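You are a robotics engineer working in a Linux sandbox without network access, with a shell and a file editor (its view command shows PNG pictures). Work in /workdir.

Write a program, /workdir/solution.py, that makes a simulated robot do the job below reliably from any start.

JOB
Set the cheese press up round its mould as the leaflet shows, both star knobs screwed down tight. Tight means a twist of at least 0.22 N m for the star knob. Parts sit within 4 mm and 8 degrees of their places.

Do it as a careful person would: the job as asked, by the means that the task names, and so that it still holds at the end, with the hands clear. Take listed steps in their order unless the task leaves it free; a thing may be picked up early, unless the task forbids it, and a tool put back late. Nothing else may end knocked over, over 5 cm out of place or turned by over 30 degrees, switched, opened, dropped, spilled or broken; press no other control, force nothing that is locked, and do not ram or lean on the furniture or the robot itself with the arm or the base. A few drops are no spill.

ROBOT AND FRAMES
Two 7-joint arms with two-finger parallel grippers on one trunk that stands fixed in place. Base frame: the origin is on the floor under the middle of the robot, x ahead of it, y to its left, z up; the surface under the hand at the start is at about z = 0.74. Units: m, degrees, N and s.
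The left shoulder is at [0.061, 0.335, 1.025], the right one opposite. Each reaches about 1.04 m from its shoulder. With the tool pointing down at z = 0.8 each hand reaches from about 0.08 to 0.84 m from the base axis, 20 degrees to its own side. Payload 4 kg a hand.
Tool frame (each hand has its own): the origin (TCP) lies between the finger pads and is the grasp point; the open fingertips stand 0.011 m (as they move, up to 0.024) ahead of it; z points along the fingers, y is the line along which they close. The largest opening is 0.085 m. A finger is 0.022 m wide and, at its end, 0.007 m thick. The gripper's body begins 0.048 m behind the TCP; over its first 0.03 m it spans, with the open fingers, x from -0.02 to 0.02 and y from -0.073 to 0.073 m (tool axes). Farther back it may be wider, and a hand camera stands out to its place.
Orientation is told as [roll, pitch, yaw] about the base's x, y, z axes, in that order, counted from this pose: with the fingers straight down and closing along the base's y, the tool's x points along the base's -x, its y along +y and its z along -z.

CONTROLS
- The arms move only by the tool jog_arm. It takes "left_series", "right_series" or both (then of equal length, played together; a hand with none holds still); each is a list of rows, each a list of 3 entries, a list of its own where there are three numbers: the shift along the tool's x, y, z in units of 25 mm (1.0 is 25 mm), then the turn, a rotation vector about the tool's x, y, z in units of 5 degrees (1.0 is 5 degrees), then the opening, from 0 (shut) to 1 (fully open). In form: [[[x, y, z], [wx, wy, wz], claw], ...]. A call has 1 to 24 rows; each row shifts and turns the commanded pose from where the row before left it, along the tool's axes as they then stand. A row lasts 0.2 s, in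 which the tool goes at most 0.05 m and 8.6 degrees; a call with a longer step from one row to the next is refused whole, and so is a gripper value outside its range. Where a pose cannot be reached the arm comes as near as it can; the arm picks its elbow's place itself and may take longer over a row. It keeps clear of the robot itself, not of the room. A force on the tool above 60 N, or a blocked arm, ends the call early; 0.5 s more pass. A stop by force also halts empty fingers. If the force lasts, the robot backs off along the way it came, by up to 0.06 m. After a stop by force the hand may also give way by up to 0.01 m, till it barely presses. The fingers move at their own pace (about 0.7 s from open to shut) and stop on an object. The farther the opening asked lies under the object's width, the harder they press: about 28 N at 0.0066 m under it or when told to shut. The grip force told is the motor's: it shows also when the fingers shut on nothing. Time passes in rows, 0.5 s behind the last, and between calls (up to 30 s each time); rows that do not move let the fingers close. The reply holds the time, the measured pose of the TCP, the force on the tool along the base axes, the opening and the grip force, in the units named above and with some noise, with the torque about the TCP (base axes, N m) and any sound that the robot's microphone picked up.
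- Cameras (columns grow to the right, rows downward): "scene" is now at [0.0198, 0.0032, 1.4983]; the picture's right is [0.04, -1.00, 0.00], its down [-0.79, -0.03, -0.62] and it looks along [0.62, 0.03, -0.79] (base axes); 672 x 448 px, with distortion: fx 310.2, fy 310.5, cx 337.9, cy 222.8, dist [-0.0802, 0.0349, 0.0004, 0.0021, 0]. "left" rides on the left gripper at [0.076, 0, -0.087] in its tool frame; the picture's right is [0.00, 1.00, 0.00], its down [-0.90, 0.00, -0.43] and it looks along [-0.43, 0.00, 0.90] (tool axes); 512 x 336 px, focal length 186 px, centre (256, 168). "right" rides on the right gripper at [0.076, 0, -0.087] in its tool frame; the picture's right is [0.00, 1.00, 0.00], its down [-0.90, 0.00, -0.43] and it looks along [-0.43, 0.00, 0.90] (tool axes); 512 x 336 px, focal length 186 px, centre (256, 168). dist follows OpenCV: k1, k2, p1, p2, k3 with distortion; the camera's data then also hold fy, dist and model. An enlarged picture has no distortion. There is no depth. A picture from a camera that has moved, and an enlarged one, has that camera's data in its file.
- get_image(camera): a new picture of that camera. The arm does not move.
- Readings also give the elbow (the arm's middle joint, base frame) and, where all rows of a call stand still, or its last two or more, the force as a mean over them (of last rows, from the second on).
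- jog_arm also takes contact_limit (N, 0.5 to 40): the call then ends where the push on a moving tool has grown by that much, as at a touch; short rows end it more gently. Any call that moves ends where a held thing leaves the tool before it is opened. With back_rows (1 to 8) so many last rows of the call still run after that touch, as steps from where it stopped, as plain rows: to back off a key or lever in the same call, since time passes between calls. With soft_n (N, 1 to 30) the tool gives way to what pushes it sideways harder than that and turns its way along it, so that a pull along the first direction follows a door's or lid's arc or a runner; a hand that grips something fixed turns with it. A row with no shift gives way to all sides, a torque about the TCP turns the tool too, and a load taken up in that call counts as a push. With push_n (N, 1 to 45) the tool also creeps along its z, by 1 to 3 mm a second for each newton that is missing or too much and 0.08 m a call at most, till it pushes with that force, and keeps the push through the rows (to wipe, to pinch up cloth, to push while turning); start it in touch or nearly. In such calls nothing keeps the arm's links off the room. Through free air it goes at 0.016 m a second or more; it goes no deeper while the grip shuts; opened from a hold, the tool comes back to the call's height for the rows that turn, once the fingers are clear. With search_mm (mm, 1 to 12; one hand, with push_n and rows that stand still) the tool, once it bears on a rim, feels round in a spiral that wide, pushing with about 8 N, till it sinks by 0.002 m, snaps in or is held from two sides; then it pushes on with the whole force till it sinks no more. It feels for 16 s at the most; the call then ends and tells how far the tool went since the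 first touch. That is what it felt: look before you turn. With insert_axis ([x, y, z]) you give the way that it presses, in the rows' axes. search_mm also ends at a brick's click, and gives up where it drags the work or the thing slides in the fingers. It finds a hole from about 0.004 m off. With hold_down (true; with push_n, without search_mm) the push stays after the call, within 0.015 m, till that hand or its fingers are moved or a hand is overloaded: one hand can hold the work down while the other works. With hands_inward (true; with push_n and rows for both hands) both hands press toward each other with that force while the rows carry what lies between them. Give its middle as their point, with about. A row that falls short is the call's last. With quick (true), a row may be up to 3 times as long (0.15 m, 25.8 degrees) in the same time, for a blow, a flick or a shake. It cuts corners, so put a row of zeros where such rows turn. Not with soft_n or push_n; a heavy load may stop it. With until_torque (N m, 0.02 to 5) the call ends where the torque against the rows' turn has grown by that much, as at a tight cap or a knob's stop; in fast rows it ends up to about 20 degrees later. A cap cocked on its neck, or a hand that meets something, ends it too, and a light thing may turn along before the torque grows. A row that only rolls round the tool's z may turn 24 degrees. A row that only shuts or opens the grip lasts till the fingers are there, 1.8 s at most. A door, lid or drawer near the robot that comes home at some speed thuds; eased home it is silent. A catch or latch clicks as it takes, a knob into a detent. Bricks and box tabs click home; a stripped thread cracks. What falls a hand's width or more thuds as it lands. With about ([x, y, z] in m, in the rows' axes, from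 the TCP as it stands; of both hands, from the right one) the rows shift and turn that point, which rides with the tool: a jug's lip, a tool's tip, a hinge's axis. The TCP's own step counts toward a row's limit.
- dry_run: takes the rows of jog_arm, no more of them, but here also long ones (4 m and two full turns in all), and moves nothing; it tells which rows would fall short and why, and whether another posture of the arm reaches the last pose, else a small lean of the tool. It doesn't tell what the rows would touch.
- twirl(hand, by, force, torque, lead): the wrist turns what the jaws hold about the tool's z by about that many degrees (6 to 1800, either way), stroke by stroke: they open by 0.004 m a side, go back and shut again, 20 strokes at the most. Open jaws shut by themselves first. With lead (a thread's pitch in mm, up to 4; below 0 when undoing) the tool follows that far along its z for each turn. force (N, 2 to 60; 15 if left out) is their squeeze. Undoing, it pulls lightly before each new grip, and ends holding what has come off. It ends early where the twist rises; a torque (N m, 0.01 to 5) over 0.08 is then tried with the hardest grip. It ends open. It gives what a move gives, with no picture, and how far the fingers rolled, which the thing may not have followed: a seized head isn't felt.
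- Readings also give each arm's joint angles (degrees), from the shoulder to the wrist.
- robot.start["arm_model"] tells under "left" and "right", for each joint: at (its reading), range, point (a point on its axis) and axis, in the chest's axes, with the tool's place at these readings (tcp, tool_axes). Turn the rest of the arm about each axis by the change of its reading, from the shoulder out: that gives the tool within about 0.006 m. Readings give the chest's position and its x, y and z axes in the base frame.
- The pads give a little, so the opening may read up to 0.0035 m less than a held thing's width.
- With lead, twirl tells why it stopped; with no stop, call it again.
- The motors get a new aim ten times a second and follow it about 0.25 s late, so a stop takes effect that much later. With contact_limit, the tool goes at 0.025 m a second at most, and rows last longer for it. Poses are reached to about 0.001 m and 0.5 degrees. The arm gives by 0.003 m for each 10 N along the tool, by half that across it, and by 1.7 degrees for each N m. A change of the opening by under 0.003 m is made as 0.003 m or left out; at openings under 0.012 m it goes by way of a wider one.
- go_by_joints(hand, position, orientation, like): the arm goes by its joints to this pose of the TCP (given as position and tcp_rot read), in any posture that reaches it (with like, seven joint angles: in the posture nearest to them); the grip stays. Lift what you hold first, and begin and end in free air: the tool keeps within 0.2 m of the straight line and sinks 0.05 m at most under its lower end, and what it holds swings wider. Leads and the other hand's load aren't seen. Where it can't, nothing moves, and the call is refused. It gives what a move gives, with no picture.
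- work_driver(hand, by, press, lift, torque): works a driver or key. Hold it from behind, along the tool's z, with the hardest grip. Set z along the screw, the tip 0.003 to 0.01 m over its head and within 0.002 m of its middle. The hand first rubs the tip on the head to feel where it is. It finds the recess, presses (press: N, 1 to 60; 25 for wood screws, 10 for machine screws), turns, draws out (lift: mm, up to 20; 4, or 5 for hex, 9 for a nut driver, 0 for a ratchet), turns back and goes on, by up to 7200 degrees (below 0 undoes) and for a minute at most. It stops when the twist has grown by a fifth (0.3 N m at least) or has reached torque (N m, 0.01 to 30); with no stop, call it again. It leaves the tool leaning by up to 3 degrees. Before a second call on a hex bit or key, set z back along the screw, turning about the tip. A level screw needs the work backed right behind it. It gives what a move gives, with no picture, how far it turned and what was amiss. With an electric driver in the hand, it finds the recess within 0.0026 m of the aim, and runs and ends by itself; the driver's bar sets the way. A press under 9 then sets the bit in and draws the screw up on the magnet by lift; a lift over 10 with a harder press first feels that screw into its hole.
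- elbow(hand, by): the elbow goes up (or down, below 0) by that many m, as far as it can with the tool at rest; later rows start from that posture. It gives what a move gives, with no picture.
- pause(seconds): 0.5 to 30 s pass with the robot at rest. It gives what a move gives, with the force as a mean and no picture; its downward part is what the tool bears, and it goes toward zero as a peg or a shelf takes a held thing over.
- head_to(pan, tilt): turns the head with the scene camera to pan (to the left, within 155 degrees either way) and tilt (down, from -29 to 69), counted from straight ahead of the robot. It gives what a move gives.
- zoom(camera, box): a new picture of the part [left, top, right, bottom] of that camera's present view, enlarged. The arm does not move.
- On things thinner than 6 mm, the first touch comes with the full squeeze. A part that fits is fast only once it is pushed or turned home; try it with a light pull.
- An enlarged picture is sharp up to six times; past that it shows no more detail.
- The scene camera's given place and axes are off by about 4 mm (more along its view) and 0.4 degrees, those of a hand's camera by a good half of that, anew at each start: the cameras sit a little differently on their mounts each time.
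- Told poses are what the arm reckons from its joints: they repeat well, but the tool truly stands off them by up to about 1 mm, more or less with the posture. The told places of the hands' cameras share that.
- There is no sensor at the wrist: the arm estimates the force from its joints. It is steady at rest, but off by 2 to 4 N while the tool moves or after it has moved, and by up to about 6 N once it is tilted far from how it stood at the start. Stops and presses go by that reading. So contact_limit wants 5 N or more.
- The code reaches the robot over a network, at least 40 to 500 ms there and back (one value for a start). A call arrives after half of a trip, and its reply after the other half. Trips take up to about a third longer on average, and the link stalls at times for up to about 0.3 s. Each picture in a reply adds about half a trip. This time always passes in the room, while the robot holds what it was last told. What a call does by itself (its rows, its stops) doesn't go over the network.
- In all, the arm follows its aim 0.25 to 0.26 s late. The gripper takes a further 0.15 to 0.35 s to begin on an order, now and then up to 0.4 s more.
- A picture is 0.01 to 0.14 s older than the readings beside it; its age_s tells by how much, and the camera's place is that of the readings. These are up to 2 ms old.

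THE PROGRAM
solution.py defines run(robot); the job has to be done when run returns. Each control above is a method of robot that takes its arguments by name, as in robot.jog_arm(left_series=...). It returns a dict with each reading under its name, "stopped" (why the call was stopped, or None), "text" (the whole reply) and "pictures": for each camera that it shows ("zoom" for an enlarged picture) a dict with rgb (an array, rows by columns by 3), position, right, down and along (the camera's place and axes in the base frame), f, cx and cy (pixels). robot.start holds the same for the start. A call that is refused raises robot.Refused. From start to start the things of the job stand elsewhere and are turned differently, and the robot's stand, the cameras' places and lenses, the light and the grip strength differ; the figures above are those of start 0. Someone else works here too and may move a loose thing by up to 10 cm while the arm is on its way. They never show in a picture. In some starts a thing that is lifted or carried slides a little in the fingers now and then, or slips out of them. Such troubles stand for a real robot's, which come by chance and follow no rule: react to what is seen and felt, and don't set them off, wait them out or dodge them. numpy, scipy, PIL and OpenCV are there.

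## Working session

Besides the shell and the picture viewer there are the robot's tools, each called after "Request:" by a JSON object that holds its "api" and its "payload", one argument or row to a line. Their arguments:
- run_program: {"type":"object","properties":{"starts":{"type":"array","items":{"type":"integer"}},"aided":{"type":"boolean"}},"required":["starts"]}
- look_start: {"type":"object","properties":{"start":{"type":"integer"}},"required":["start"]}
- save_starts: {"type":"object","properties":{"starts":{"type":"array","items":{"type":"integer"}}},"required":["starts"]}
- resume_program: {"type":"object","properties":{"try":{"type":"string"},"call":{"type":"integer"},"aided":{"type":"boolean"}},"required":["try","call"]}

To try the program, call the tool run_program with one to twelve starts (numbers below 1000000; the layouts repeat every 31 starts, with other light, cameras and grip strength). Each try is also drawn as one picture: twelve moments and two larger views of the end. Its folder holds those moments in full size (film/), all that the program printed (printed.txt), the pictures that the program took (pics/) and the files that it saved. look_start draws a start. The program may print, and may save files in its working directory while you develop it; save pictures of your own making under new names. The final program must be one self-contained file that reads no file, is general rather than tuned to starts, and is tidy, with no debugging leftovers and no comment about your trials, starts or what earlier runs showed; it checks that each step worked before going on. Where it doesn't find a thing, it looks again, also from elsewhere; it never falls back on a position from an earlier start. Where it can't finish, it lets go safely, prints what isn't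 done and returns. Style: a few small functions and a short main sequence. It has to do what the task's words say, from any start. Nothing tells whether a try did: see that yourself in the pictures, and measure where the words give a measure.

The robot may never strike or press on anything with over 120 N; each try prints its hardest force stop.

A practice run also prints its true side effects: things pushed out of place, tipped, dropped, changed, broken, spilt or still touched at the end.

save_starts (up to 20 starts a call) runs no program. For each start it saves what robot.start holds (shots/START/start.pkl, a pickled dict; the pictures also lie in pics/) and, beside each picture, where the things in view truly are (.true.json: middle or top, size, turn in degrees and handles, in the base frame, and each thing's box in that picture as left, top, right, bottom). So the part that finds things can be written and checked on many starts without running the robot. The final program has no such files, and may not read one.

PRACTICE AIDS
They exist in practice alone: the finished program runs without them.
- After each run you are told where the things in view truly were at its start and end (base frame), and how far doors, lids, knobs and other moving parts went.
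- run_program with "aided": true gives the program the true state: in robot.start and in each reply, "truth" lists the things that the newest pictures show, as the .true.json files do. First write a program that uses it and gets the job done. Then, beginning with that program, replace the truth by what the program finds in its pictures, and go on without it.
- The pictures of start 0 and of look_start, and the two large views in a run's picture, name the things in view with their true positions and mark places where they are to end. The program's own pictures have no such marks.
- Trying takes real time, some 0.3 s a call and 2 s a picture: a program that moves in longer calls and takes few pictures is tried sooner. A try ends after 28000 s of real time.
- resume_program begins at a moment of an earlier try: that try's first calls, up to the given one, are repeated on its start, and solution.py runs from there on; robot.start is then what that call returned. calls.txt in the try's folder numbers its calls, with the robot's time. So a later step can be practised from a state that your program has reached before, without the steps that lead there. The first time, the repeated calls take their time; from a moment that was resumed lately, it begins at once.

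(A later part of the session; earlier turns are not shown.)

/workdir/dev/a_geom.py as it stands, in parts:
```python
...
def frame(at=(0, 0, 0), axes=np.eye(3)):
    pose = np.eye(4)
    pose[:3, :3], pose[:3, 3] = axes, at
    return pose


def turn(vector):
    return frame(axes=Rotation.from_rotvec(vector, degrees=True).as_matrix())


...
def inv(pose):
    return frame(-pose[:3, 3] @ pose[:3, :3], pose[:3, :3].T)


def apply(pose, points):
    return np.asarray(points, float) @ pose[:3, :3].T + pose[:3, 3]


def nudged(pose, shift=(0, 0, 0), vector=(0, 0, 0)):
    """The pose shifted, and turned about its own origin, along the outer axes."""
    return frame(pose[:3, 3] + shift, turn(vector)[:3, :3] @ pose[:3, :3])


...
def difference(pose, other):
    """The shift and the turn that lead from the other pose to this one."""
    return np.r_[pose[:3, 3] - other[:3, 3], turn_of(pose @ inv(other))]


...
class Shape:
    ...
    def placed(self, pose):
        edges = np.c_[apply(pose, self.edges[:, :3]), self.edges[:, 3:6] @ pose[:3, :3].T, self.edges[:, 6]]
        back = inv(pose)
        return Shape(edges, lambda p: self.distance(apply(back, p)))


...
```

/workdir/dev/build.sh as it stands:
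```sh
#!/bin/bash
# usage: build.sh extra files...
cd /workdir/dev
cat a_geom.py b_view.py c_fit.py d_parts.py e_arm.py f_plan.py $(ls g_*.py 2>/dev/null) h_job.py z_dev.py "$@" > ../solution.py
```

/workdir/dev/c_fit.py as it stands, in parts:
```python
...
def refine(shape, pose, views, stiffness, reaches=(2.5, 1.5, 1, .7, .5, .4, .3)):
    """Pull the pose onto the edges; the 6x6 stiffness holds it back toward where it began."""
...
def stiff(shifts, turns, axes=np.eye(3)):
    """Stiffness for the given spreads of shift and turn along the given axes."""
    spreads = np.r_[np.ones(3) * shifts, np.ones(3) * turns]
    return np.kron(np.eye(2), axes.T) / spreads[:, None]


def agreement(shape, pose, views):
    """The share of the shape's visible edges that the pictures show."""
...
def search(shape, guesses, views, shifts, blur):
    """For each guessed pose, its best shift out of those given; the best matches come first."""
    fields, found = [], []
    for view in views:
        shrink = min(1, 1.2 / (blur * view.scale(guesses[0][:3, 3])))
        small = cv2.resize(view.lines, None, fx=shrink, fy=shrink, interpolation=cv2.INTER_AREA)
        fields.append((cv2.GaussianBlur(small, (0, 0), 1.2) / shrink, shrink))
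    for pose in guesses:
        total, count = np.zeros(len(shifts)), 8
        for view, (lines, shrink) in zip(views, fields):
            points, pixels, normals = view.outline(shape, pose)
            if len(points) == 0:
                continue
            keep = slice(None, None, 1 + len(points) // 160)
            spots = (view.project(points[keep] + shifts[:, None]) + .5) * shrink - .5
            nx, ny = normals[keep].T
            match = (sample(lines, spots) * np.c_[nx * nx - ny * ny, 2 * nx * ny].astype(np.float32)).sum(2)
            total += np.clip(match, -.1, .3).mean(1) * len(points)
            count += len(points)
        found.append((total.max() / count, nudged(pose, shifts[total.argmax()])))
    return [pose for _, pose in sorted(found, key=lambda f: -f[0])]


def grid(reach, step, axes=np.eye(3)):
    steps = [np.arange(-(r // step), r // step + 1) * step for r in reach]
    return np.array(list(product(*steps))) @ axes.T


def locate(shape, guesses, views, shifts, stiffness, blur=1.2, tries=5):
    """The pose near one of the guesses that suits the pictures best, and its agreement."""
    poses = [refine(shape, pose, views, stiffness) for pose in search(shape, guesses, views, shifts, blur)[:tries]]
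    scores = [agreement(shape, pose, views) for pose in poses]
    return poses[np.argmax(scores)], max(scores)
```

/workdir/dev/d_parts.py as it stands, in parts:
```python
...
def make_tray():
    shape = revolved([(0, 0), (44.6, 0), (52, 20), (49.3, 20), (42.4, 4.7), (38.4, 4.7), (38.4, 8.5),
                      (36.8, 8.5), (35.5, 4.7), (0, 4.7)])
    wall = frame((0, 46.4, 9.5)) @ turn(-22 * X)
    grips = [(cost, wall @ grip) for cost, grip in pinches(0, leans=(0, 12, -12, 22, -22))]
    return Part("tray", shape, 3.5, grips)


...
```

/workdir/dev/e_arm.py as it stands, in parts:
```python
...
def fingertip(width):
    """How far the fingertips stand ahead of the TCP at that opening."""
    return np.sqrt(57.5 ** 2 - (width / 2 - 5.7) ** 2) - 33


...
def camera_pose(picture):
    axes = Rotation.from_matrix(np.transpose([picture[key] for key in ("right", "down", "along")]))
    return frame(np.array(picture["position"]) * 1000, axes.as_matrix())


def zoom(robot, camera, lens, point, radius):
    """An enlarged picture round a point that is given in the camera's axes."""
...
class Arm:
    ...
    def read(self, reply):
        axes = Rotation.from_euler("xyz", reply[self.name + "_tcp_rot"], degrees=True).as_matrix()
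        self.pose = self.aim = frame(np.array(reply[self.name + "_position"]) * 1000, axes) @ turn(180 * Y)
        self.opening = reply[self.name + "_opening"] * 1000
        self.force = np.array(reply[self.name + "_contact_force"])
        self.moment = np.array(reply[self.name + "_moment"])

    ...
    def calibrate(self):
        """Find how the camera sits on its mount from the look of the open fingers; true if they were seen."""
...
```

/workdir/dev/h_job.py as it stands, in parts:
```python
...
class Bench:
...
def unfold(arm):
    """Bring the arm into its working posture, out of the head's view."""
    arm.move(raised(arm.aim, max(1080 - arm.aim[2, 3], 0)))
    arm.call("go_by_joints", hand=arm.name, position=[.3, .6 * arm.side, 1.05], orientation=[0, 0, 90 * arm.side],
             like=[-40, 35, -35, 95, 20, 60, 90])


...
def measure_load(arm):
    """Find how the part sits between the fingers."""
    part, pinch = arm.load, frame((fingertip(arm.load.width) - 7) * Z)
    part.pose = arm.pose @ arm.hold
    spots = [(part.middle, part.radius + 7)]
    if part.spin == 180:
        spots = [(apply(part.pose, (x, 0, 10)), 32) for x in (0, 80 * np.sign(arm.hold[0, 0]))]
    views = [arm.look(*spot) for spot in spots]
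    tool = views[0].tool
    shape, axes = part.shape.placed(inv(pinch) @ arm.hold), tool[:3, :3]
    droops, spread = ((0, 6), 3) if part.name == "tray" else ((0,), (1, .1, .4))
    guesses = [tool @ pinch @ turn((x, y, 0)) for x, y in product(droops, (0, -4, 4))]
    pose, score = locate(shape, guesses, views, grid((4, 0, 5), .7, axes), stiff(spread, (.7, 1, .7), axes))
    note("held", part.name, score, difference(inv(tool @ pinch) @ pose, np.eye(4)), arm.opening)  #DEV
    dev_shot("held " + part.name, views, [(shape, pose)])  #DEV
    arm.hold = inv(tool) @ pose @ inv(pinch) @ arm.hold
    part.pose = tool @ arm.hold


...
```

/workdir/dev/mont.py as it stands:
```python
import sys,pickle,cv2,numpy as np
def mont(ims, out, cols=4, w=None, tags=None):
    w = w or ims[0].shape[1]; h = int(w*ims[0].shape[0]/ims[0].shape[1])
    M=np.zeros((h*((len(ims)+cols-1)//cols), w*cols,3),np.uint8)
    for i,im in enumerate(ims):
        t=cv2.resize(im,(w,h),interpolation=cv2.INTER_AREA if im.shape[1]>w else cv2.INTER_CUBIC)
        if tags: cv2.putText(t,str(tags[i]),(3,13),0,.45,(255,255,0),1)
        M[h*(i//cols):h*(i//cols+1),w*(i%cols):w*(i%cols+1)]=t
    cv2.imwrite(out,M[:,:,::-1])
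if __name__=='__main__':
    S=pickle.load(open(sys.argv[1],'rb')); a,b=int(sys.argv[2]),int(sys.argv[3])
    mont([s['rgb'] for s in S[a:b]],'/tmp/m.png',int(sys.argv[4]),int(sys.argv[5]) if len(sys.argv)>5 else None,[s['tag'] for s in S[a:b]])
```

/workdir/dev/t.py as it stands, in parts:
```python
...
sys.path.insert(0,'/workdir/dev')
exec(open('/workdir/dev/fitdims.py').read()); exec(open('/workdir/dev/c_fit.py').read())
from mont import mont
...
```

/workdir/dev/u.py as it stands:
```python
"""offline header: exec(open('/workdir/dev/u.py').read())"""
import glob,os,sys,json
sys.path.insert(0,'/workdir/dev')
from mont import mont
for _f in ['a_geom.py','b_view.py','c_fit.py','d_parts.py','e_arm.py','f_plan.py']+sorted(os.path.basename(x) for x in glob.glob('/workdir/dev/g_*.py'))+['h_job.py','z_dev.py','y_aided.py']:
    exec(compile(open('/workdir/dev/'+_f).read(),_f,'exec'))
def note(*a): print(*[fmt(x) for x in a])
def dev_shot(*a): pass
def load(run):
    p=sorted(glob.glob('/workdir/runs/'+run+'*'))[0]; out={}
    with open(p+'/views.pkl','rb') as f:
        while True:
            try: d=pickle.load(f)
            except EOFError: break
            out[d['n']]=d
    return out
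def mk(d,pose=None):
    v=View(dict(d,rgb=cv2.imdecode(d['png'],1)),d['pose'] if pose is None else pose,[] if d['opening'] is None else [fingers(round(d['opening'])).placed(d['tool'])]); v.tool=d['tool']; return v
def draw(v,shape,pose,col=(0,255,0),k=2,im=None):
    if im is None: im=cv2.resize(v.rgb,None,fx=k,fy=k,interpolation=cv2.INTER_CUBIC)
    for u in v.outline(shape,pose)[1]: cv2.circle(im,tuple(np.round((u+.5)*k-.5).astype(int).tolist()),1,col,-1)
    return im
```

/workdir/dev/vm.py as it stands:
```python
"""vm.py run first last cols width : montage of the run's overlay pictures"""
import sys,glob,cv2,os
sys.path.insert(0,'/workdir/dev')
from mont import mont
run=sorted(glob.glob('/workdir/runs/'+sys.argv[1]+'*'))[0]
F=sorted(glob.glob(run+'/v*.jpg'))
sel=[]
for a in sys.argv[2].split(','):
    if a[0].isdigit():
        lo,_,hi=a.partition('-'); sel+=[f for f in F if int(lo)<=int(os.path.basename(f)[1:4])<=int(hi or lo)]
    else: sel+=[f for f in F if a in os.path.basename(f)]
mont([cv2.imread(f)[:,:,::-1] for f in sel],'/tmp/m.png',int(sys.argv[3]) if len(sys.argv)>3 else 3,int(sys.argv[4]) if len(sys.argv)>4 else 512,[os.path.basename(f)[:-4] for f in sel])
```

Request:
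{"api": "run_program", "payload": {
  "starts": [10,41],
  "aided": true
}}

```text
start 10: the program ran to its end; ended at 128 s after 41 calls; force stops 0; side effects: press tray is still touched; picture: runs/015_start10/film.png
truly, at the start (base frame, m): cheese press base middle [0.585, -0.11, 0.834], turned -90.0 degrees; whey tray middle [0.62, 0.075, 0.76], turned -90.0 degrees; filled cheese mould middle [0.63, -0.295, 0.775], turned -90.0 degrees; blue follower disc middle [0.601, -0.399, 0.766], turned -26.0 degrees; pusher block middle [0.644, 0.269, 0.767], turned -75.0 degrees; pale pressure bar middle [0.483, -0.11, 0.765], turned -90.0 degrees; red gauge pin middle [0.54, -0.3, 0.782], turned -90.0 degrees; spring cup middle [0.541, -0.259, 0.755], turned 173.0 degrees; steel spring middle [0.489, 0.12, 0.765], turned 50.0 degrees; spring cup middle [0.407, -0.26, 0.755], turned 15.0 degrees; steel spring middle [0.64, -0.478, 0.765], turned 56.0 degrees; dark top bar middle [0.43, -0.11, 0.764], turned -90.0 degrees; star knob middle [0.423, 0.129, 0.759], turned -174.0 degrees; star knob middle [0.549, -0.48, 0.759], turned 46.0 degrees; grey parts board middle [0.545, -0.11, 0.752], turned -90.0 degrees; cheese press leaflet middle [0.823, -0.132, 0.873], turned -88.0 degrees
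truly, at the end (base frame, m): cheese press base middle [0.583, -0.114, 0.834], turned -91.0 degrees; whey tray middle [0.581, -0.114, 0.797], turned -121.0 degrees; filled cheese mould middle [0.63, -0.295, 0.775], turned -90.0 degrees; blue follower disc middle [0.601, -0.399, 0.766], turned -26.0 degrees; pusher block middle [0.644, 0.269, 0.767], turned -75.0 degrees; pale pressure bar middle [0.483, -0.11, 0.765], turned -90.0 degrees; red gauge pin middle [0.54, -0.3, 0.782], turned -90.0 degrees; spring cup middle [0.541, -0.259, 0.755], turned 173.0 degrees; steel spring middle [0.489, 0.12, 0.765], turned 50.0 degrees; spring cup middle [0.407, -0.26, 0.755], turned 15.0 degrees; steel spring middle [0.64, -0.478, 0.765], turned 56.0 degrees; dark top bar middle [0.43, -0.11, 0.764], turned -90.0 degrees; star knob middle [0.423, 0.129, 0.759], turned -174.0 degrees; star knob middle [0.549, -0.48, 0.759], turned 46.0 degrees; grey parts board middle [0.545, -0.11, 0.752], turned -90.0 degrees; cheese press leaflet middle [0.823, -0.132, 0.873], turned -88.0 degrees
TROUBLE the tray does not go in

start 41: the program ran to its end; ended at 162 s after 68 calls; force stops 0; side effects: none; picture: runs/015_start41/film.png
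truly, at the start (base frame, m): cheese press base middle [0.585, -0.11, 0.834], turned -90.0 degrees; whey tray middle [0.62, 0.075, 0.76], turned -90.0 degrees; filled cheese mould middle [0.63, -0.295, 0.775], turned -90.0 degrees; blue follower disc middle [0.601, -0.399, 0.766], turned -26.0 degrees; pusher block middle [0.644, 0.269, 0.767], turned -75.0 degrees; pale pressure bar middle [0.483, -0.11, 0.765], turned -90.0 degrees; red gauge pin middle [0.54, -0.3, 0.782], turned -90.0 degrees; spring cup middle [0.541, -0.259, 0.755], turned 173.0 degrees; steel spring middle [0.489, 0.12, 0.765], turned 50.0 degrees; spring cup middle [0.407, -0.26, 0.755], turned 15.0 degrees; steel spring middle [0.64, -0.478, 0.765], turned 56.0 degrees; dark top bar middle [0.43, -0.11, 0.764], turned -90.0 degrees; star knob middle [0.423, 0.129, 0.759], turned -174.0 degrees; star knob middle [0.549, -0.48, 0.759], turned 46.0 degrees; grey parts board middle [0.545, -0.11, 0.752], turned -90.0 degrees
truly, at the end (base frame, m): cheese press base middle [0.584, -0.112, 0.834], turned -91.0 degrees; whey tray middle [0.583, -0.113, 0.781], turned -121.0 degrees; filled cheese mould middle [0.583, -0.112, 0.8], turned 120.0 degrees; blue follower disc middle [0.626, -0.336, 0.766], turned -26.0 degrees; pusher block middle [0.644, 0.269, 0.767], turned -75.0 degrees; pale pressure bar middle [0.483, -0.11, 0.765], turned -90.0 degrees; red gauge pin middle [0.54, -0.3, 0.782], turned -90.0 degrees; spring cup middle [0.541, -0.259, 0.755], turned 173.0 degrees; steel spring middle [0.489, 0.12, 0.765], turned 50.0 degrees; spring cup middle [0.407, -0.26, 0.755], turned 15.0 degrees; steel spring middle [0.64, -0.478, 0.765], turned 56.0 degrees; dark top bar middle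 [0.43, -0.11, 0.764], turned -90.0 degrees; star knob middle [0.423, 0.129, 0.759], turned -174.0 degrees; star knob middle [0.549, -0.48, 0.759], turned 46.0 degrees; grey parts board middle [0.545, -0.11, 0.752], turned -90.0 degrees; cheese press leaflet middle [0.823, -0.132, 0.873], turned -88.0 degrees
TROUBLE the follower is no longer there
TROUBLE the follower is no longer there
```

```bash
cd /workdir; cat runs/015_start10/log.txt | grep -v "plan \|STOP.*as was asked" | cut -c1-170
```

```text
[0 r2 c1] calibrated left 0.87 [-3.09  3.1   1.76  0.13  0.02 -0.1 ]
[8 r10 c1] calibrated right 0.90 [-0.54 -0.84  2.87  0.17 -0.07 -0.1 ]
[40 r39 c4] inspect tray 0.66 [618.79  74.41 750.33] [-0.13  0.05  0.  ]
[51 r50 c5] check tray 0.64 [ 0.15  0.54  0.49  0.03 -0.04  0.  ]
[56 r57 c5] grip tray 3.20 [1.  0.4 1.7] [ 1.56 -0.28  0.38  0.08 -0.13 -0.02]
[64 r74 c7] held tray 0.37 [-0.49 -0.85 -5.14  5.35 -0.12  0.1 ] 3.20
[64 r77 c7] host base 0.54 [-0.06 -0.76  0.   -0.    0.    0.07] [-0.76  0.06  0.  ]
[68 r80 c7] above [ 0.25 -0.02 -0.08  0.15  0.05  0.16]
[71 r87 c7] lowered [ 0.05  0.68  4.72 -0.01 -0.53  0.08] [ 1.9  0.7 -0.2] [1.8 0.8 1.3] [-0.23  0.26  0.06]
[74 r96 c8] held tray 0.38 [ 0.01 -0.06  0.38 -0.42 -0.18  0.05] 3.20
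[74 r99 c9] host base 0.56 [ 0.12  0.15  0.   -0.    0.   -0.  ] [ 0.15 -0.12  0.  ]
[78 r103 c9] above [ 0.14 -0.83 -0.02 -0.06  0.32  0.02]
[81 r110 c9] lowered [ 0.44  0.57  4.58 -0.4  -0.14  0.12] [ 1.6 -0.5 -1.5] [1.8 1.1 1.1] [-0.09  0.4  -0.02]
[98 r176 c9]     OFF [-4.1   0.4  -0.4   0.41  0.06  1.18]
[98 r176 c9] felt [-3.66  0.97  4.18  0.01 -0.08  1.3 ] [ 2.2 -1.5  6.1] [-0.15  0.16 -0.18]
[100 r181 c9]     OFF [-0.8   0.6  -3.6   0.01  0.2  -0.04]
[102 r186 c10] held tray 0.43 [ 0.02 -0.11  0.25 -0.74 -0.09  0.15] 3.20
[102 r189 c10] host base 0.56 [-0.66  0.2   0.   -0.    0.   -0.26] [0.2  0.66 0.  ]
[106 r193 c10] above [-0.2   0.34 -0.59  0.    0.04  0.33]
[109 r201 c10] lowered [-0.3   1.74  3.81 -0.02 -0.16 -0.03] [ 1.9  0.6 -0.4] [0.1 0.4 0.7] [-0.19  0.17 -0.19]
[126 r274 c10]     OFF [-3.   -5.5  -0.2  -0.12 -0.29  2.26]
[126 r274 c10] felt [-3.3  -3.76  3.61 -0.14 -0.45  2.22] [3.4 2.2 7.9] [-0.26  0.39 -0.24]
[128 r279 c10]     OFF [-1.4  -0.6  -4.2   0.04  0.69  0.07]
[128 r279 c10] TROUBLE the tray does not go in
```

```bash
cd /workdir; cat runs/015_start41/log.txt | grep -v "STOP.*as was asked" | cut -c1-170; python3 dev/vm.py 015_start10 held_tray 2 1000
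```

```text
[0 r2 c1] calibrated left 0.91 [-0.78 -0.07 -0.15  0.11  0.04 -0.04]
[7 r9 c1] calibrated right 0.91 [ 1.25 -0.43 -1.16 -0.05 -0.   -0.01]
[23 r23 c2] plan tray 3.59 (right 24.92 117.66 87.66)
[41 r40 c4] inspect tray 0.55 [620.24  73.86 748.85] [-0.15  0.4  -0.  ]
[41 r40 c4] plan tray 3.57 (right 24.92 117.66 87.66)
[51 r50 c5] check tray 0.62 [-0.01 -0.57 -0.83  0.07  0.09 -0.  ]
[55 r57 c5] grip tray 3.40 [-1.4  1.6  2.8] [-0.79 -0.42 -0.82  0.08 -0.13  0.18]
[62 r72 c7] held tray 0.36 [ 0.37 -0.64 -3.99  5.54  0.21  0.12] 3.00
[62 r75 c7] host base 0.56 [ 0.16 -2.19 -0.   -0.    0.   -0.25] [-2.19 -0.16 -0.  ]
[65 r78 c8] above [-0.44 -0.31 -0.61  0.08  0.17 -0.1 ]
[67 r83 c8] lowered [-0.44  0.19  3.59  0.05 -0.13  0.06] [-2.9  0.4 -1.2] [-2.7  2.5  0.6] [-0.07 -0.37  0.36]
[70 r90 c8] held tray 0.38 [-0.01 -0.26  0.49 -0.71 -0.1   0.14] 3.00
[70 r92 c9] host base 0.55 [ 0.14  0.14 -0.    0.    0.    0.08] [ 0.14 -0.14 -0.  ]
[73 r95 c9] above [-0.39 -0.87 -0.66  0.05  0.12 -0.04]
[76 r103 c9] lowered [-0.39  0.33  3.14  0.11 -0.28  0.04] [-2.5  0.1 -0.3] [-3.6  2.3  0.7] [-0.12 -0.39  0.31]
[93 r167 c9]     OFF [-3.4  -1.7  -1.3   0.21  0.08  0.78]
[93 r167 c9] felt [-3.79 -1.37  1.84  0.32 -0.2   0.82] [ 0.8 -0.5  4.4] [ 0.28 -0.04  0.24]
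[97 r175 c9] seated tray 0.69 [ 0.78 -1.82 -1.67 -0.26  0.19  0.  ] [-2.24  2.87 20.36] 0.06
[97 r175 c9] plan mould 0.00 (right 0.00 -90.00 119.84)
[107 r185 c10] inspect mould 0.61 [ 629.58 -295.96  749.11] [ 0.06  0.02 -0.  ]
[107 r185 c11] plan mould 0.00 (right 0.00 -90.00 119.84)
[111 r190 c11] check mould 0.68 [ 0.59  0.24 -0.32  0.06 -0.11  0.  ]
[116 r197 c11] grip mould 69.90 [-2.2  1.5  1.7] [-1.08 -0.84 -0.47 -0.2   0.3  -0.1 ]
[128 r225 c13] held mould 0.64 [-0.49 -0.    0.5   0.29 -0.04  0.  ] 69.90
[128 r226 c13] host tray 0.72 [ 0.57  0.98 -0.   -0.    0.   -0.  ] [-1.26  2.31 20.35]
[130 r229 c13] above [-0.31  0.3  -0.47 -0.25 -0.04 -0.04]
[132 r233 c13] lowered [-0.01  0.4  -0.57 -0.25 -0.04 -0.04] [0.9 1.  1.6] [-2.4 -0.4  1.6] [ 0.09 -0.2   0.32]
[137 r238 c13] seated mould 0.62 [-0.32 -0.2  -0.03  0.46  0.12 -0.  ] [-1.25  2.6  24.2 ] 0.22
[137 r238 c14] plan follower 0.20 (right 0.00 -26.00 -15.16)
[146 r249 c15] inspect follower 0.49 [ 600.   -400.02  748.91] [ 0.09  0.25 -0.  ]
[146 r249 c15] plan follower 0.20 (right 0.00 -26.00 -15.16)
[149 r254 c15] check follower 0.03 [ 2.8   2.94  0.21  0.01 -0.02 -0.  ]
[149 r254 c15] TROUBLE the follower is no longer there
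[151 r256 c16] plan follower 0.20 (right 0.00 -26.00 -15.16)
[156 r262 c16] inspect follower 0.04 [ 608.29 -397.38  753.49] [-1.16 -0.27 -0.  ]
[156 r262 c16] plan follower 0.20 (right 1.19 -26.00 -15.16)
[160 r267 c17] check follower 0.03 [ 2.64  1.26 -0.06 -0.03  0.02 -0.  ]
[160 r267 c17] TROUBLE the follower is no longer there
```

View /tmp/m.png

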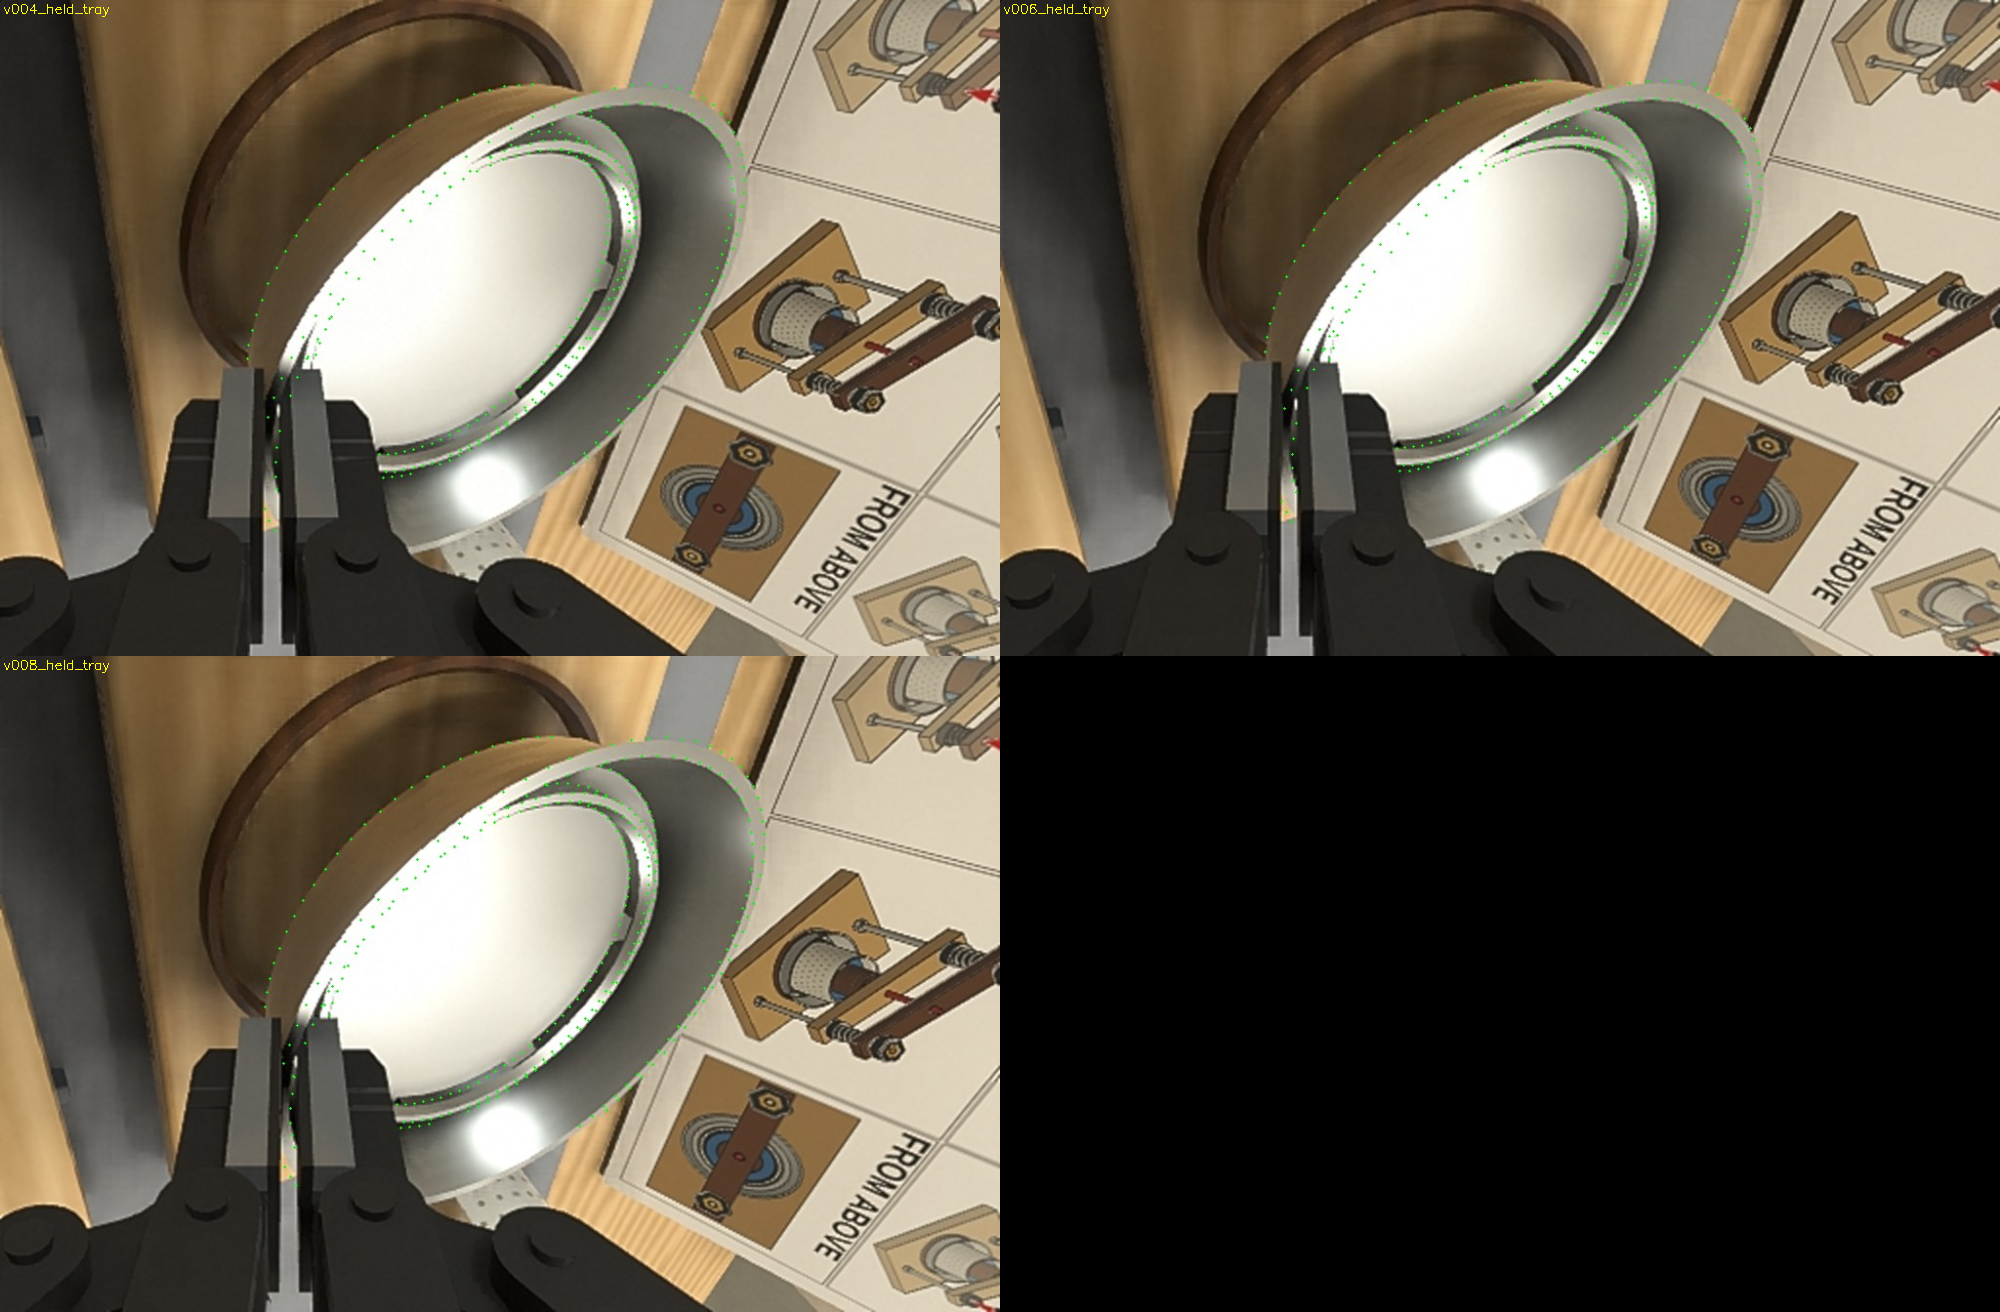

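```bash
cd /workdir; python3 - <<'EOF'
p='/workdir/dev/c_fit.py'
s=open(p).read()
s=s.replace('''    """For each guessed pose, its best shift out of those given; the best matches come first."""''','''    """The guessed poses, each moved by its few best shifts out of those given; the best matches come first."""''')
s=s.replace('''        found.append((total.max() / count, nudged(pose, shifts[total.argmax()])))
''','''        for _ in range(3):
            best = total.argmax()
            found.append((total[best] / count, nudged(pose, shifts[best])))
            total[np.linalg.norm(shifts - shifts[best], axis=1) < 3 * blur] = -count
''')
s=s.replace("blur=1.2, tries=5","blur=1.2, tries=6")
open(p,'w').write(s)
EOF
cat > /tmp/t1.py <<'EOF'
exec(open('/workdir/dev/u.py').read())
tray=make_tray()
for run,n,lean in (('013_start10',4,None),('015_start10',4,None),('015_start41',4,None),('010',3,0)):
    D=load(run); d=D[n]; v=mk(d); tool=d['tool']; pinch=frame((fingertip(3.5)-7)*Z); axes=tool[:3,:3]
    holds=[inv(gr@frame(-fingertip(3.5)*Z)) for c,gr in tray.grips]
    hold=max(holds,key=lambda h: agreement(tray.shape,d['fits'][0]@inv(pinch)@h,[v]))
    shape=tray.shape.placed(inv(pinch)@hold)
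    print(run,d['tag'])
    for blur in (1.2,.7):
      guesses=[tool@pinch@turn((x,y,0)) for x,y in product((0,6),(0,-4,4))]
      t=time.time()
      for p in search(shape,guesses,[v],grid((4,0,5),.7,axes),blur)[:8]:
        q=refine(shape,p,[v],stiff(3,(.7,1,.7),axes))
        print('  ',blur,difference(inv(tool@pinch)@p,np.eye(4)),difference(inv(tool@pinch)@q,np.eye(4)),round(agreement(shape,q,[v]),2))
      print(time.time()-t)
EOF
python3 /tmp/t1.py
```

```text
013_start10 held tray
   1.2 [ 0.7 -0.   4.2  6.   0.   0. ] [ 0.6  -0.82  3.27  5.6   1.04  0.3 ] 0.46
   1.2 [ 2.8  0.   2.1  6.  -4.   0. ] [ 2.81 -0.02  2.09  5.94 -3.37  0.14] 0.25
   1.2 [1.4 0.  0.  6.  0.  0. ] [ 1.23 -0.92  0.34  5.64 -0.04  0.08] 0.33
   1.2 [-0.7 -0.   3.5  6.   4.   0. ] [-0.62 -0.33  2.88  5.95  3.13 -0.18] 0.26
   1.2 [ 0.   0.   4.9  6.  -4.   0. ] [ 0.43 -0.6   3.2   6.19 -3.61  0.01] 0.25
   1.2 [ 0.7 -0.   0.   6.   4.   0. ] [ 0.63 -0.75 -0.57  6.03  3.87 -0.04] 0.33
   1.2 [ 3.5 -0.  -2.1  6.  -4.   0. ] [ 3.18 -0.28 -1.31  5.58 -4.41  0.01] 0.26
   1.2 [ 2.8  0.  -3.5  6.   0.   0. ] [ 2.77 -0.77 -4.29  5.97  0.01  0.  ] 0.23
1.0029795169830322
   0.7 [0.7 0.  2.8 6.  0.  0. ] [ 0.72 -1.    3.35  5.09  0.93  0.41] 0.54
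   0.7 [0.  0.  4.9 6.  0.  0. ] [ 0.49 -0.71  3.67  5.6   1.07  0.28] 0.45
   0.7 [1.4 0.  0.7 6.  0.  0. ] [ 1.06 -0.75  0.8   6.01  0.1   0.04] 0.43
   0.7 [-0.7  0.   2.1  6.   4.   0. ] [-0.13 -0.72  0.1   6.04  4.16 -0.04] 0.31
   0.7 [ 2.8  0.   0.7  6.  -4.   0. ] [ 2.95 -0.35  0.21  5.76 -3.67  0.1 ] 0.28
   0.7 [-1.4  0.   4.2  6.   4.   0. ] [-1.22 -0.34  2.99  5.95  3.29 -0.16] 0.34
   0.7 [ 0.7 -0.   0.   6.   4.   0. ] [ 0.63 -0.75 -0.57  6.03  3.87 -0.04] 0.33
   0.7 [ 2.8  0.   2.8  6.  -4.   0. ] [ 2.69  0.    3.12  5.71 -3.3   0.21] 0.26
1.0066442489624023
015_start10 held tray
   1.2 [-0.7  0.   4.9 -0.  -4.  -0. ] [-0.95 -0.17  4.4   0.31 -3.73  0.01] 0.29
   1.2 [-0.7  0.  -4.9  6.   0.   0. ] [-0.5  -0.83 -5.21  5.38 -0.09  0.1 ] 0.36
   1.2 [ 0.7  0.  -4.9  6.  -4.   0. ] [ 0.52 -0.67 -5.8   5.8  -3.25  0.2 ] 0.25
   1.2 [-1.4  0.   4.9  0.   0.   0. ] [-1.84 -0.15  4.13  0.44  0.51  0.02] 0.3
   1.2 [-0.7  0.  -0.7  6.  -4.   0. ] [-0.77 -0.2  -0.75  5.87 -4.02  0.02] 0.22
   1.2 [ 0.7  0.   1.4 -0.  -4.  -0. ] [ 0.74  0.18  1.57  0.03 -3.8   0.03] 0.21
   1.2 [-2.1  0.  -1.4  6.   0.   0. ] [-1.47 -0.64 -2.32  5.76 -0.04  0.  ] 0.33
   1.2 [-2.8  0.   4.9  0.   4.  -0. ] [-2.88 -0.63  4.78 -0.2   3.82  0.01] 0.19
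1.0446052551269531
   0.7 [-0.7  0.  -4.9  6.   0.   0. ] [-0.5  -0.83 -5.21  5.38 -0.09  0.1 ] 0.36
   0.7 [-0.7  0.   4.9 -0.  -4.  -0. ] [-0.95 -0.17  4.4   0.31 -3.73  0.01] 0.29
   0.7 [-2.1  0.   4.9  0.   0.   0. ] [-2.13 -0.07  4.22  0.59  0.01 -0.13] 0.31
   0.7 [ 0.7  0.  -4.9  6.  -4.   0. ] [ 0.52 -0.67 -5.8   5.8  -3.25  0.2 ] 0.25
   0.7 [-1.4  0.  -2.8  6.   0.   0. ] [-1.06 -0.79 -3.56  5.7   0.48  0.14] 0.34
   0.7 [-0.   0.   2.8 -0.  -4.  -0. ] [-0.8  -0.15  4.02 -0.28 -3.92  0.12] 0.28
   0.7 [-1.4  0.  -3.5  6.  -4.   0. ] [-1.05 -0.97 -4.48  5.6  -3.5   0.15] 0.25
   0.7 [-0.7  0.  -1.4  6.  -4.   0. ] [-0.83 -0.13 -1.31  5.77 -4.17  0.01] 0.24
1.0374345779418945
015_start41 held tray
   1.2 [ 0.7  0.  -4.2  6.  -0.   0. ] [ 0.44 -0.76 -3.45  5.01  0.11  0.26] 0.39
   1.2 [ 2.1  0.  -4.2  6.  -4.   0. ] [ 2.25 -0.21 -5.04  6.08 -3.9  -0.01] 0.24
   1.2 [0.  0.  4.9 0.  0.  0. ] [-0.53 -0.2   4.7   0.18  0.84  0.15] 0.26
   1.2 [ 0.7  0.   4.9  0.  -4.   0. ] [ 0.15 -0.2   5.02  0.07 -3.49  0.12] 0.29
   1.2 [-0.7  0.  -0.7  6.  -0.   0. ] [-0.52 -0.57 -1.3   5.85  0.53  0.13] 0.34
   1.2 [ 0.7  0.  -0.7  6.  -4.   0. ] [ 0.46 -0.34 -0.01  5.55 -4.26  0.05] 0.27
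   1.2 [-0.7  0.  -4.2  6.   4.   0. ] [-0.46 -0.76 -5.27  6.    3.97 -0.04] 0.25
   1.2 [-0.7  0.   2.8  6.  -4.   0. ] [-0.53 -0.32  1.85  6.16 -4.01 -0.05] 0.24
1.019723892211914
   0.7 [ 0.   0.  -4.9  6.  -0.   0. ] [ 0.47 -0.66 -5.11  5.47  0.06  0.1 ] 0.38
   0.7 [ 0.   0.  -2.8  6.  -0.   0. ] [ 0.28 -0.74 -3.63  5.43  0.41  0.19] 0.35
   0.7 [ 2.1  0.  -4.9  6.  -0.   0. ] [ 1.86 -0.18 -3.79  5.45  0.32  0.21] 0.29
   0.7 [ 0.   0.   4.9  0.  -4.   0. ] [ 0.04 -0.07  4.79  0.13 -3.56  0.06] 0.29
   0.7 [-0.7  0.   4.9  0.   0.   0. ] [-0.91 -0.11  4.3   0.49  0.53  0.  ] 0.28
   0.7 [ 1.4  0.  -2.1  6.  -4.   0. ] [ 1.36 -0.06 -1.54  5.68 -3.8   0.11] 0.23
   0.7 [-1.4 -0.  -4.9  6.   4.   0. ] [-1.73 -0.09 -3.92  5.59  3.57  0.04] 0.26
   0.7 [ 0.7  0.   0.   6.  -4.   0. ] [ 0.48 -0.18  0.62  5.59 -4.32  0.02] 0.26
1.0478391647338867
010 held tray
   1.2 [ 2.1  0.  -3.5  6.  -4.  -0. ] [ 1.86 -0.28 -3.87  5.49 -3.07  0.19] 0.33
   1.2 [ 0.   0.  -3.5  6.  -0.  -0. ] [-0.18 -1.13 -2.52  4.56 -0.06 -0.  ] 0.57
   1.2 [ 0.7  0.   0.   6.  -4.  -0. ] [ 0.31 -0.41 -1.14  5.83 -2.79  0.27] 0.27
   1.2 [-1.4  0.   0.   6.  -0.  -0. ] [-0.82 -0.8  -0.98  5.77  0.32  0.04] 0.35
   1.2 [ 0.   0.   4.9  0.  -4.  -0. ] [-0.16  0.07  5.63  0.05 -4.45 -0.08] 0.29
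   1.2 [-1.4  0.   4.9  0.   0.   0. ] [-1.06 -0.09  5.18 -0.31  0.04 -0.01] 0.29
   1.2 [-2.8 -0.  -4.2  6.   4.   0. ] [-2.57  0.01 -4.48  6.2   3.16 -0.19] 0.3
   1.2 [ 3.5 -0.  -4.9  6.  -0.  -0. ] [ 3.44 -0.15 -5.5   6.04 -0.73 -0.15] 0.24
1.1200644969940186
   0.7 [ 2.1  0.  -4.9  6.  -4.  -0. ] [ 1.69 -0.66 -5.36  5.52 -2.58  0.3 ] 0.43
   0.7 [-0.7  0.  -4.9  6.  -0.  -0. ] [-0.72  0.45 -4.07  6.03 -0.17 -0.03] 0.39
   0.7 [ 1.4  0.  -2.8  6.  -4.  -0. ] [ 1.15 -0.6  -4.25  6.02 -3.31  0.16] 0.32
   0.7 [ 0.  -0.  -2.8  6.  -0.  -0. ] [-0.34 -1.17 -1.79  4.37  0.18  0.06] 0.55
   0.7 [ 0.7 -0.  -0.7  6.  -4.  -0. ] [ 0.6  -0.72 -2.94  5.86 -2.85  0.24] 0.32
   0.7 [-0.7  0.  -0.7  6.  -0.  -0. ] [-0.66 -0.97 -0.87  5.07  0.56  0.12] 0.38
   0.7 [-2.8  0.  -4.9  6.   4.   0. ] [-2.74 -0.04 -4.58  6.05  3.33 -0.14] 0.28
   0.7 [-0.7  0.   4.9  0.   0.   0. ] [-0.85 -0.15  4.96 -0.2   0.28  0.06] 0.29
1.1147191524505615
```

```bash
cd /workdir; cat > /tmp/t1.py <<'EOF'
exec(open('/workdir/dev/u.py').read())
tray=make_tray()
for c,gr in tray.grips: 
    h=inv(gr@frame(-fingertip(3.5)*Z)); print(c,h[:3,3],h[:3,2])
ims=[]
for run,n,gi in (('013_start10',4,None),('015_start10',4,None),('015_start41',4,None),('010',3,0)):
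    D=load(run); d=D[n]; v=mk(d); tool=d['tool']; pinch=frame((fingertip(3.5)-7)*Z); axes=tool[:3,:3]
    holds=[inv(gr@frame(-fingertip(3.5)*Z)) for c,gr in tray.grips]
    hold=max(holds,key=lambda h: agreement(tray.shape,d['fits'][0]@inv(pinch)@h,[v]))
    shape=tray.shape.placed(inv(pinch)@hold)
    print(run,d['tag'],hold[:3,3])
    guesses=[tool@pinch@turn((x,y,0)) for x,y in product((0,3,6),(0,-2,2))]
    R=[]
    for p in search(shape,guesses,[v],grid((4,3,9),.7,axes),.7)[:20]:
        q=refine(shape,p,[v],stiff(3,3,axes)); q=refine(shape,q,[v],stiff(3,3,axes))
        R.append((agreement(shape,q,[v]),difference(inv(tool@pinch)@p,np.eye(4)),difference(inv(tool@pinch)@q,np.eye(4)),(inv(tool)@q@inv(pinch)@hold)[:3,3],q))
    R.sort(key=lambda r:-r[0])
    for r in R[:5]: print('   ',round(r[0],2),*r[1:4])
    ims.append(draw(v,shape,R[0][4]))
mont(ims,'/tmp/m.png',2,1000)
EOF
python3 /tmp/t1.py
```

```text
0.0 [ 0.   39.46 50.55] [ 0.    0.37 -0.93]
0.8 [ 8.55 39.46 51.66] [-0.19  0.37 -0.91]
0.8 [-8.55 39.46 51.66] [ 0.19  0.37 -0.91]
1.4666666666666666 [15.6  39.46 50.75] [-0.35  0.37 -0.86]
1.4666666666666666 [-15.6   39.46  50.75] [ 0.35  0.37 -0.86]
013_start10 held tray [ 8.55 39.46 51.66]
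    0.55 [ 0.7 -1.4  0.7  6.   2.   0. ] [ 0.7  -1.06  3.66  4.94  1.02  0.47] [ 9.59 35.39 58.43]
    0.54 [0.7 0.  3.5 6.  0.  0. ] [ 0.82 -1.05  3.64  4.97  0.96  0.6 ] [ 9.58 35.4  58.45]
    0.54 [ 0.7 -0.7  1.4  6.   0.   0. ] [ 1.   -1.1   3.15  5.15  0.84  0.7 ] [ 9.62 35.24 58.09]
    0.54 [ 0.  -0.7  8.4  3.   0.  -0. ] [-0.24 -1.    4.06  4.68  1.45 -0.49] [ 9.54 35.47 58.59]
    0.54 [ 1.4 -1.4 -0.7  6.   0.   0. ] [ 1.47 -1.1   3.03  5.26  0.6   1.2 ] [ 9.62 35.24 58.08]
015_start10 held tray [ 8.55 39.46 51.66]
    0.57 [-1.4 -1.4 -1.4  3.   0.  -0. ] [-1.26 -1.18 -0.57  2.68 -0.13  0.06] [ 7.18 36.64 52.92]
    0.56 [-0.7  0.   0.7  3.  -2.   0. ] [-0.78 -1.2  -0.72  2.81 -0.34  0.56] [ 7.19 36.61 52.89]
    0.56 [-0.7 -2.1 -3.5  3.   0.  -0. ] [-0.79 -1.2  -0.74  2.82 -0.34  0.54] [ 7.19 36.6  52.86]
    0.56 [-1.4  1.4  2.8  3.  -2.   0. ] [-1.27 -1.17 -0.5   2.67 -0.14  0.07] [ 7.16 36.67 52.98]
    0.56 [-1.4  0.   0.7  3.   0.  -0. ] [-1.46 -1.18 -0.51  2.64 -0.04 -0.15] [ 7.17 36.64 52.94]
015_start41 held tray [ 8.55 39.46 51.66]
    0.56 [-0.7 -0.7  0.7  3.  -0.   0. ] [-0.51 -1.1   0.45  2.91  0.57  0.04] [ 8.37 36.58 53.98]
    0.55 [-0.7  0.   2.8  3.  -0.   0. ] [-0.72 -1.08  0.57  2.85  0.68 -0.16] [ 8.36 36.61 54.05]
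    0.55 [-0.7 -2.1 -0.7  3.   2.   0. ] [-0.75 -1.08  0.56  2.85  0.7  -0.2 ] [ 8.37 36.6  54.03]
    0.55 [-1.4 -0.7  1.4  3.   2.   0. ] [-1.25 -1.07  0.67  2.74  0.93 -0.73] [ 8.37 36.59 54.03]
    0.55 [ 0.   0.7  2.8  3.  -2.   0. ] [-0.03 -1.08  0.4   3.    0.33  0.56] [ 8.35 36.61 54.04]
010 held tray [ 0.   39.46 50.55]
    0.61 [ 0.7 -2.1 -8.4  6.  -0.  -0. ] [ 0.03 -1.31 -1.29  3.9  -0.32  0.45] [-0.46 35.8  51.88]
    0.61 [-0.7 -0.7  1.4  3.  -2.  -0. ] [-0.14 -1.31 -1.19  3.86 -0.24  0.28] [-0.48 35.83 51.95]
    0.61 [ 0.  -0.7 -4.2  6.  -0.  -0. ] [-0.26 -1.31 -1.19  3.87 -0.17  0.17] [-0.47 35.82 51.95]
    0.61 [ 0.7 -1.4 -6.3  6.  -0.  -0. ] [ 0.03 -1.3  -1.2   3.88 -0.32  0.46] [-0.47 35.82 51.94]
    0.61 [-0.7  0.   3.5  3.  -2.  -0. ] [-0.15 -1.3  -1.08  3.83 -0.24  0.3 ] [-0.49 35.85 52.03]
```

```bash
cd /workdir
python3 - <<'EOF'
p='/workdir/dev/h_job.py'
s=open(p).read()
s=s.replace('''    droops, spread = ((0, 6), 3) if part.name == "tray" else ((0,), (1, .1, .4))
    guesses = [tool @ pinch @ turn((x, y, 0)) for x, y in product(droops, (0, -4, 4))]
    pose, score = locate(shape, guesses, views, grid((4, 0, 5), .7, axes), stiff(spread, (.7, 1, .7), axes))
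''','''    droops, play, spreads = ((1, 3, 5), 2, (3, 3)) if part.name == "tray" else ((0,), 0, ((1, .1, .5), (.7, 2, .7)))
    guesses = [tool @ pinch @ turn((x, y, 0)) for x, y in product(droops, (0, -3, 3))]
    pose, score = locate(shape, guesses, views, grid((4, play, 6), .7, axes), stiff(*spreads, axes), .8, 8)
''')
open(p,'w').write(s)
p='/workdir/dev/c_fit.py'
s=open(p).read()
s=s.replace('''    scores = [agreement(shape, pose, views) for pose in poses]
    return poses[np.argmax(scores)], max(scores)''','''    best = refine(shape, max(poses, key=lambda pose: agreement(shape, pose, views)), views, stiffness, (1, .7, .5, .4, .3))
    return best, agreement(shape, best, views)''')
open(p,'w').write(s)
EOF
cat > dev/x4.py <<'EOF'


def run(robot):
    bench = Bench(robot)
    for arm in bench.arms: arm.calibrate(); unfold(arm)
    r = robot.get_image(camera="scene")
    T = list(r["truth"])
    T += [t for t in robot.start["truth"] if not any(u["name"] == t["name"] and np.allclose(u["centre"], t["centre"], atol=.005) for u in T)]
    lens = r["pictures"]["scene"]
    pics = [zoom(robot, "scene", lens, apply(inv(camera_pose(lens)), (x, y, 760)), 150) for x in (480, 770) for y in (390, 0, -390)]
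    pickle.dump(dict(truth=T, pics=pics, lens=lens, head=robot.start.get("head pan, tilt")), open("survey.pkl", "wb"))
EOF
dev/build.sh y_aided.py x4.py
```

```text
(no output)
```

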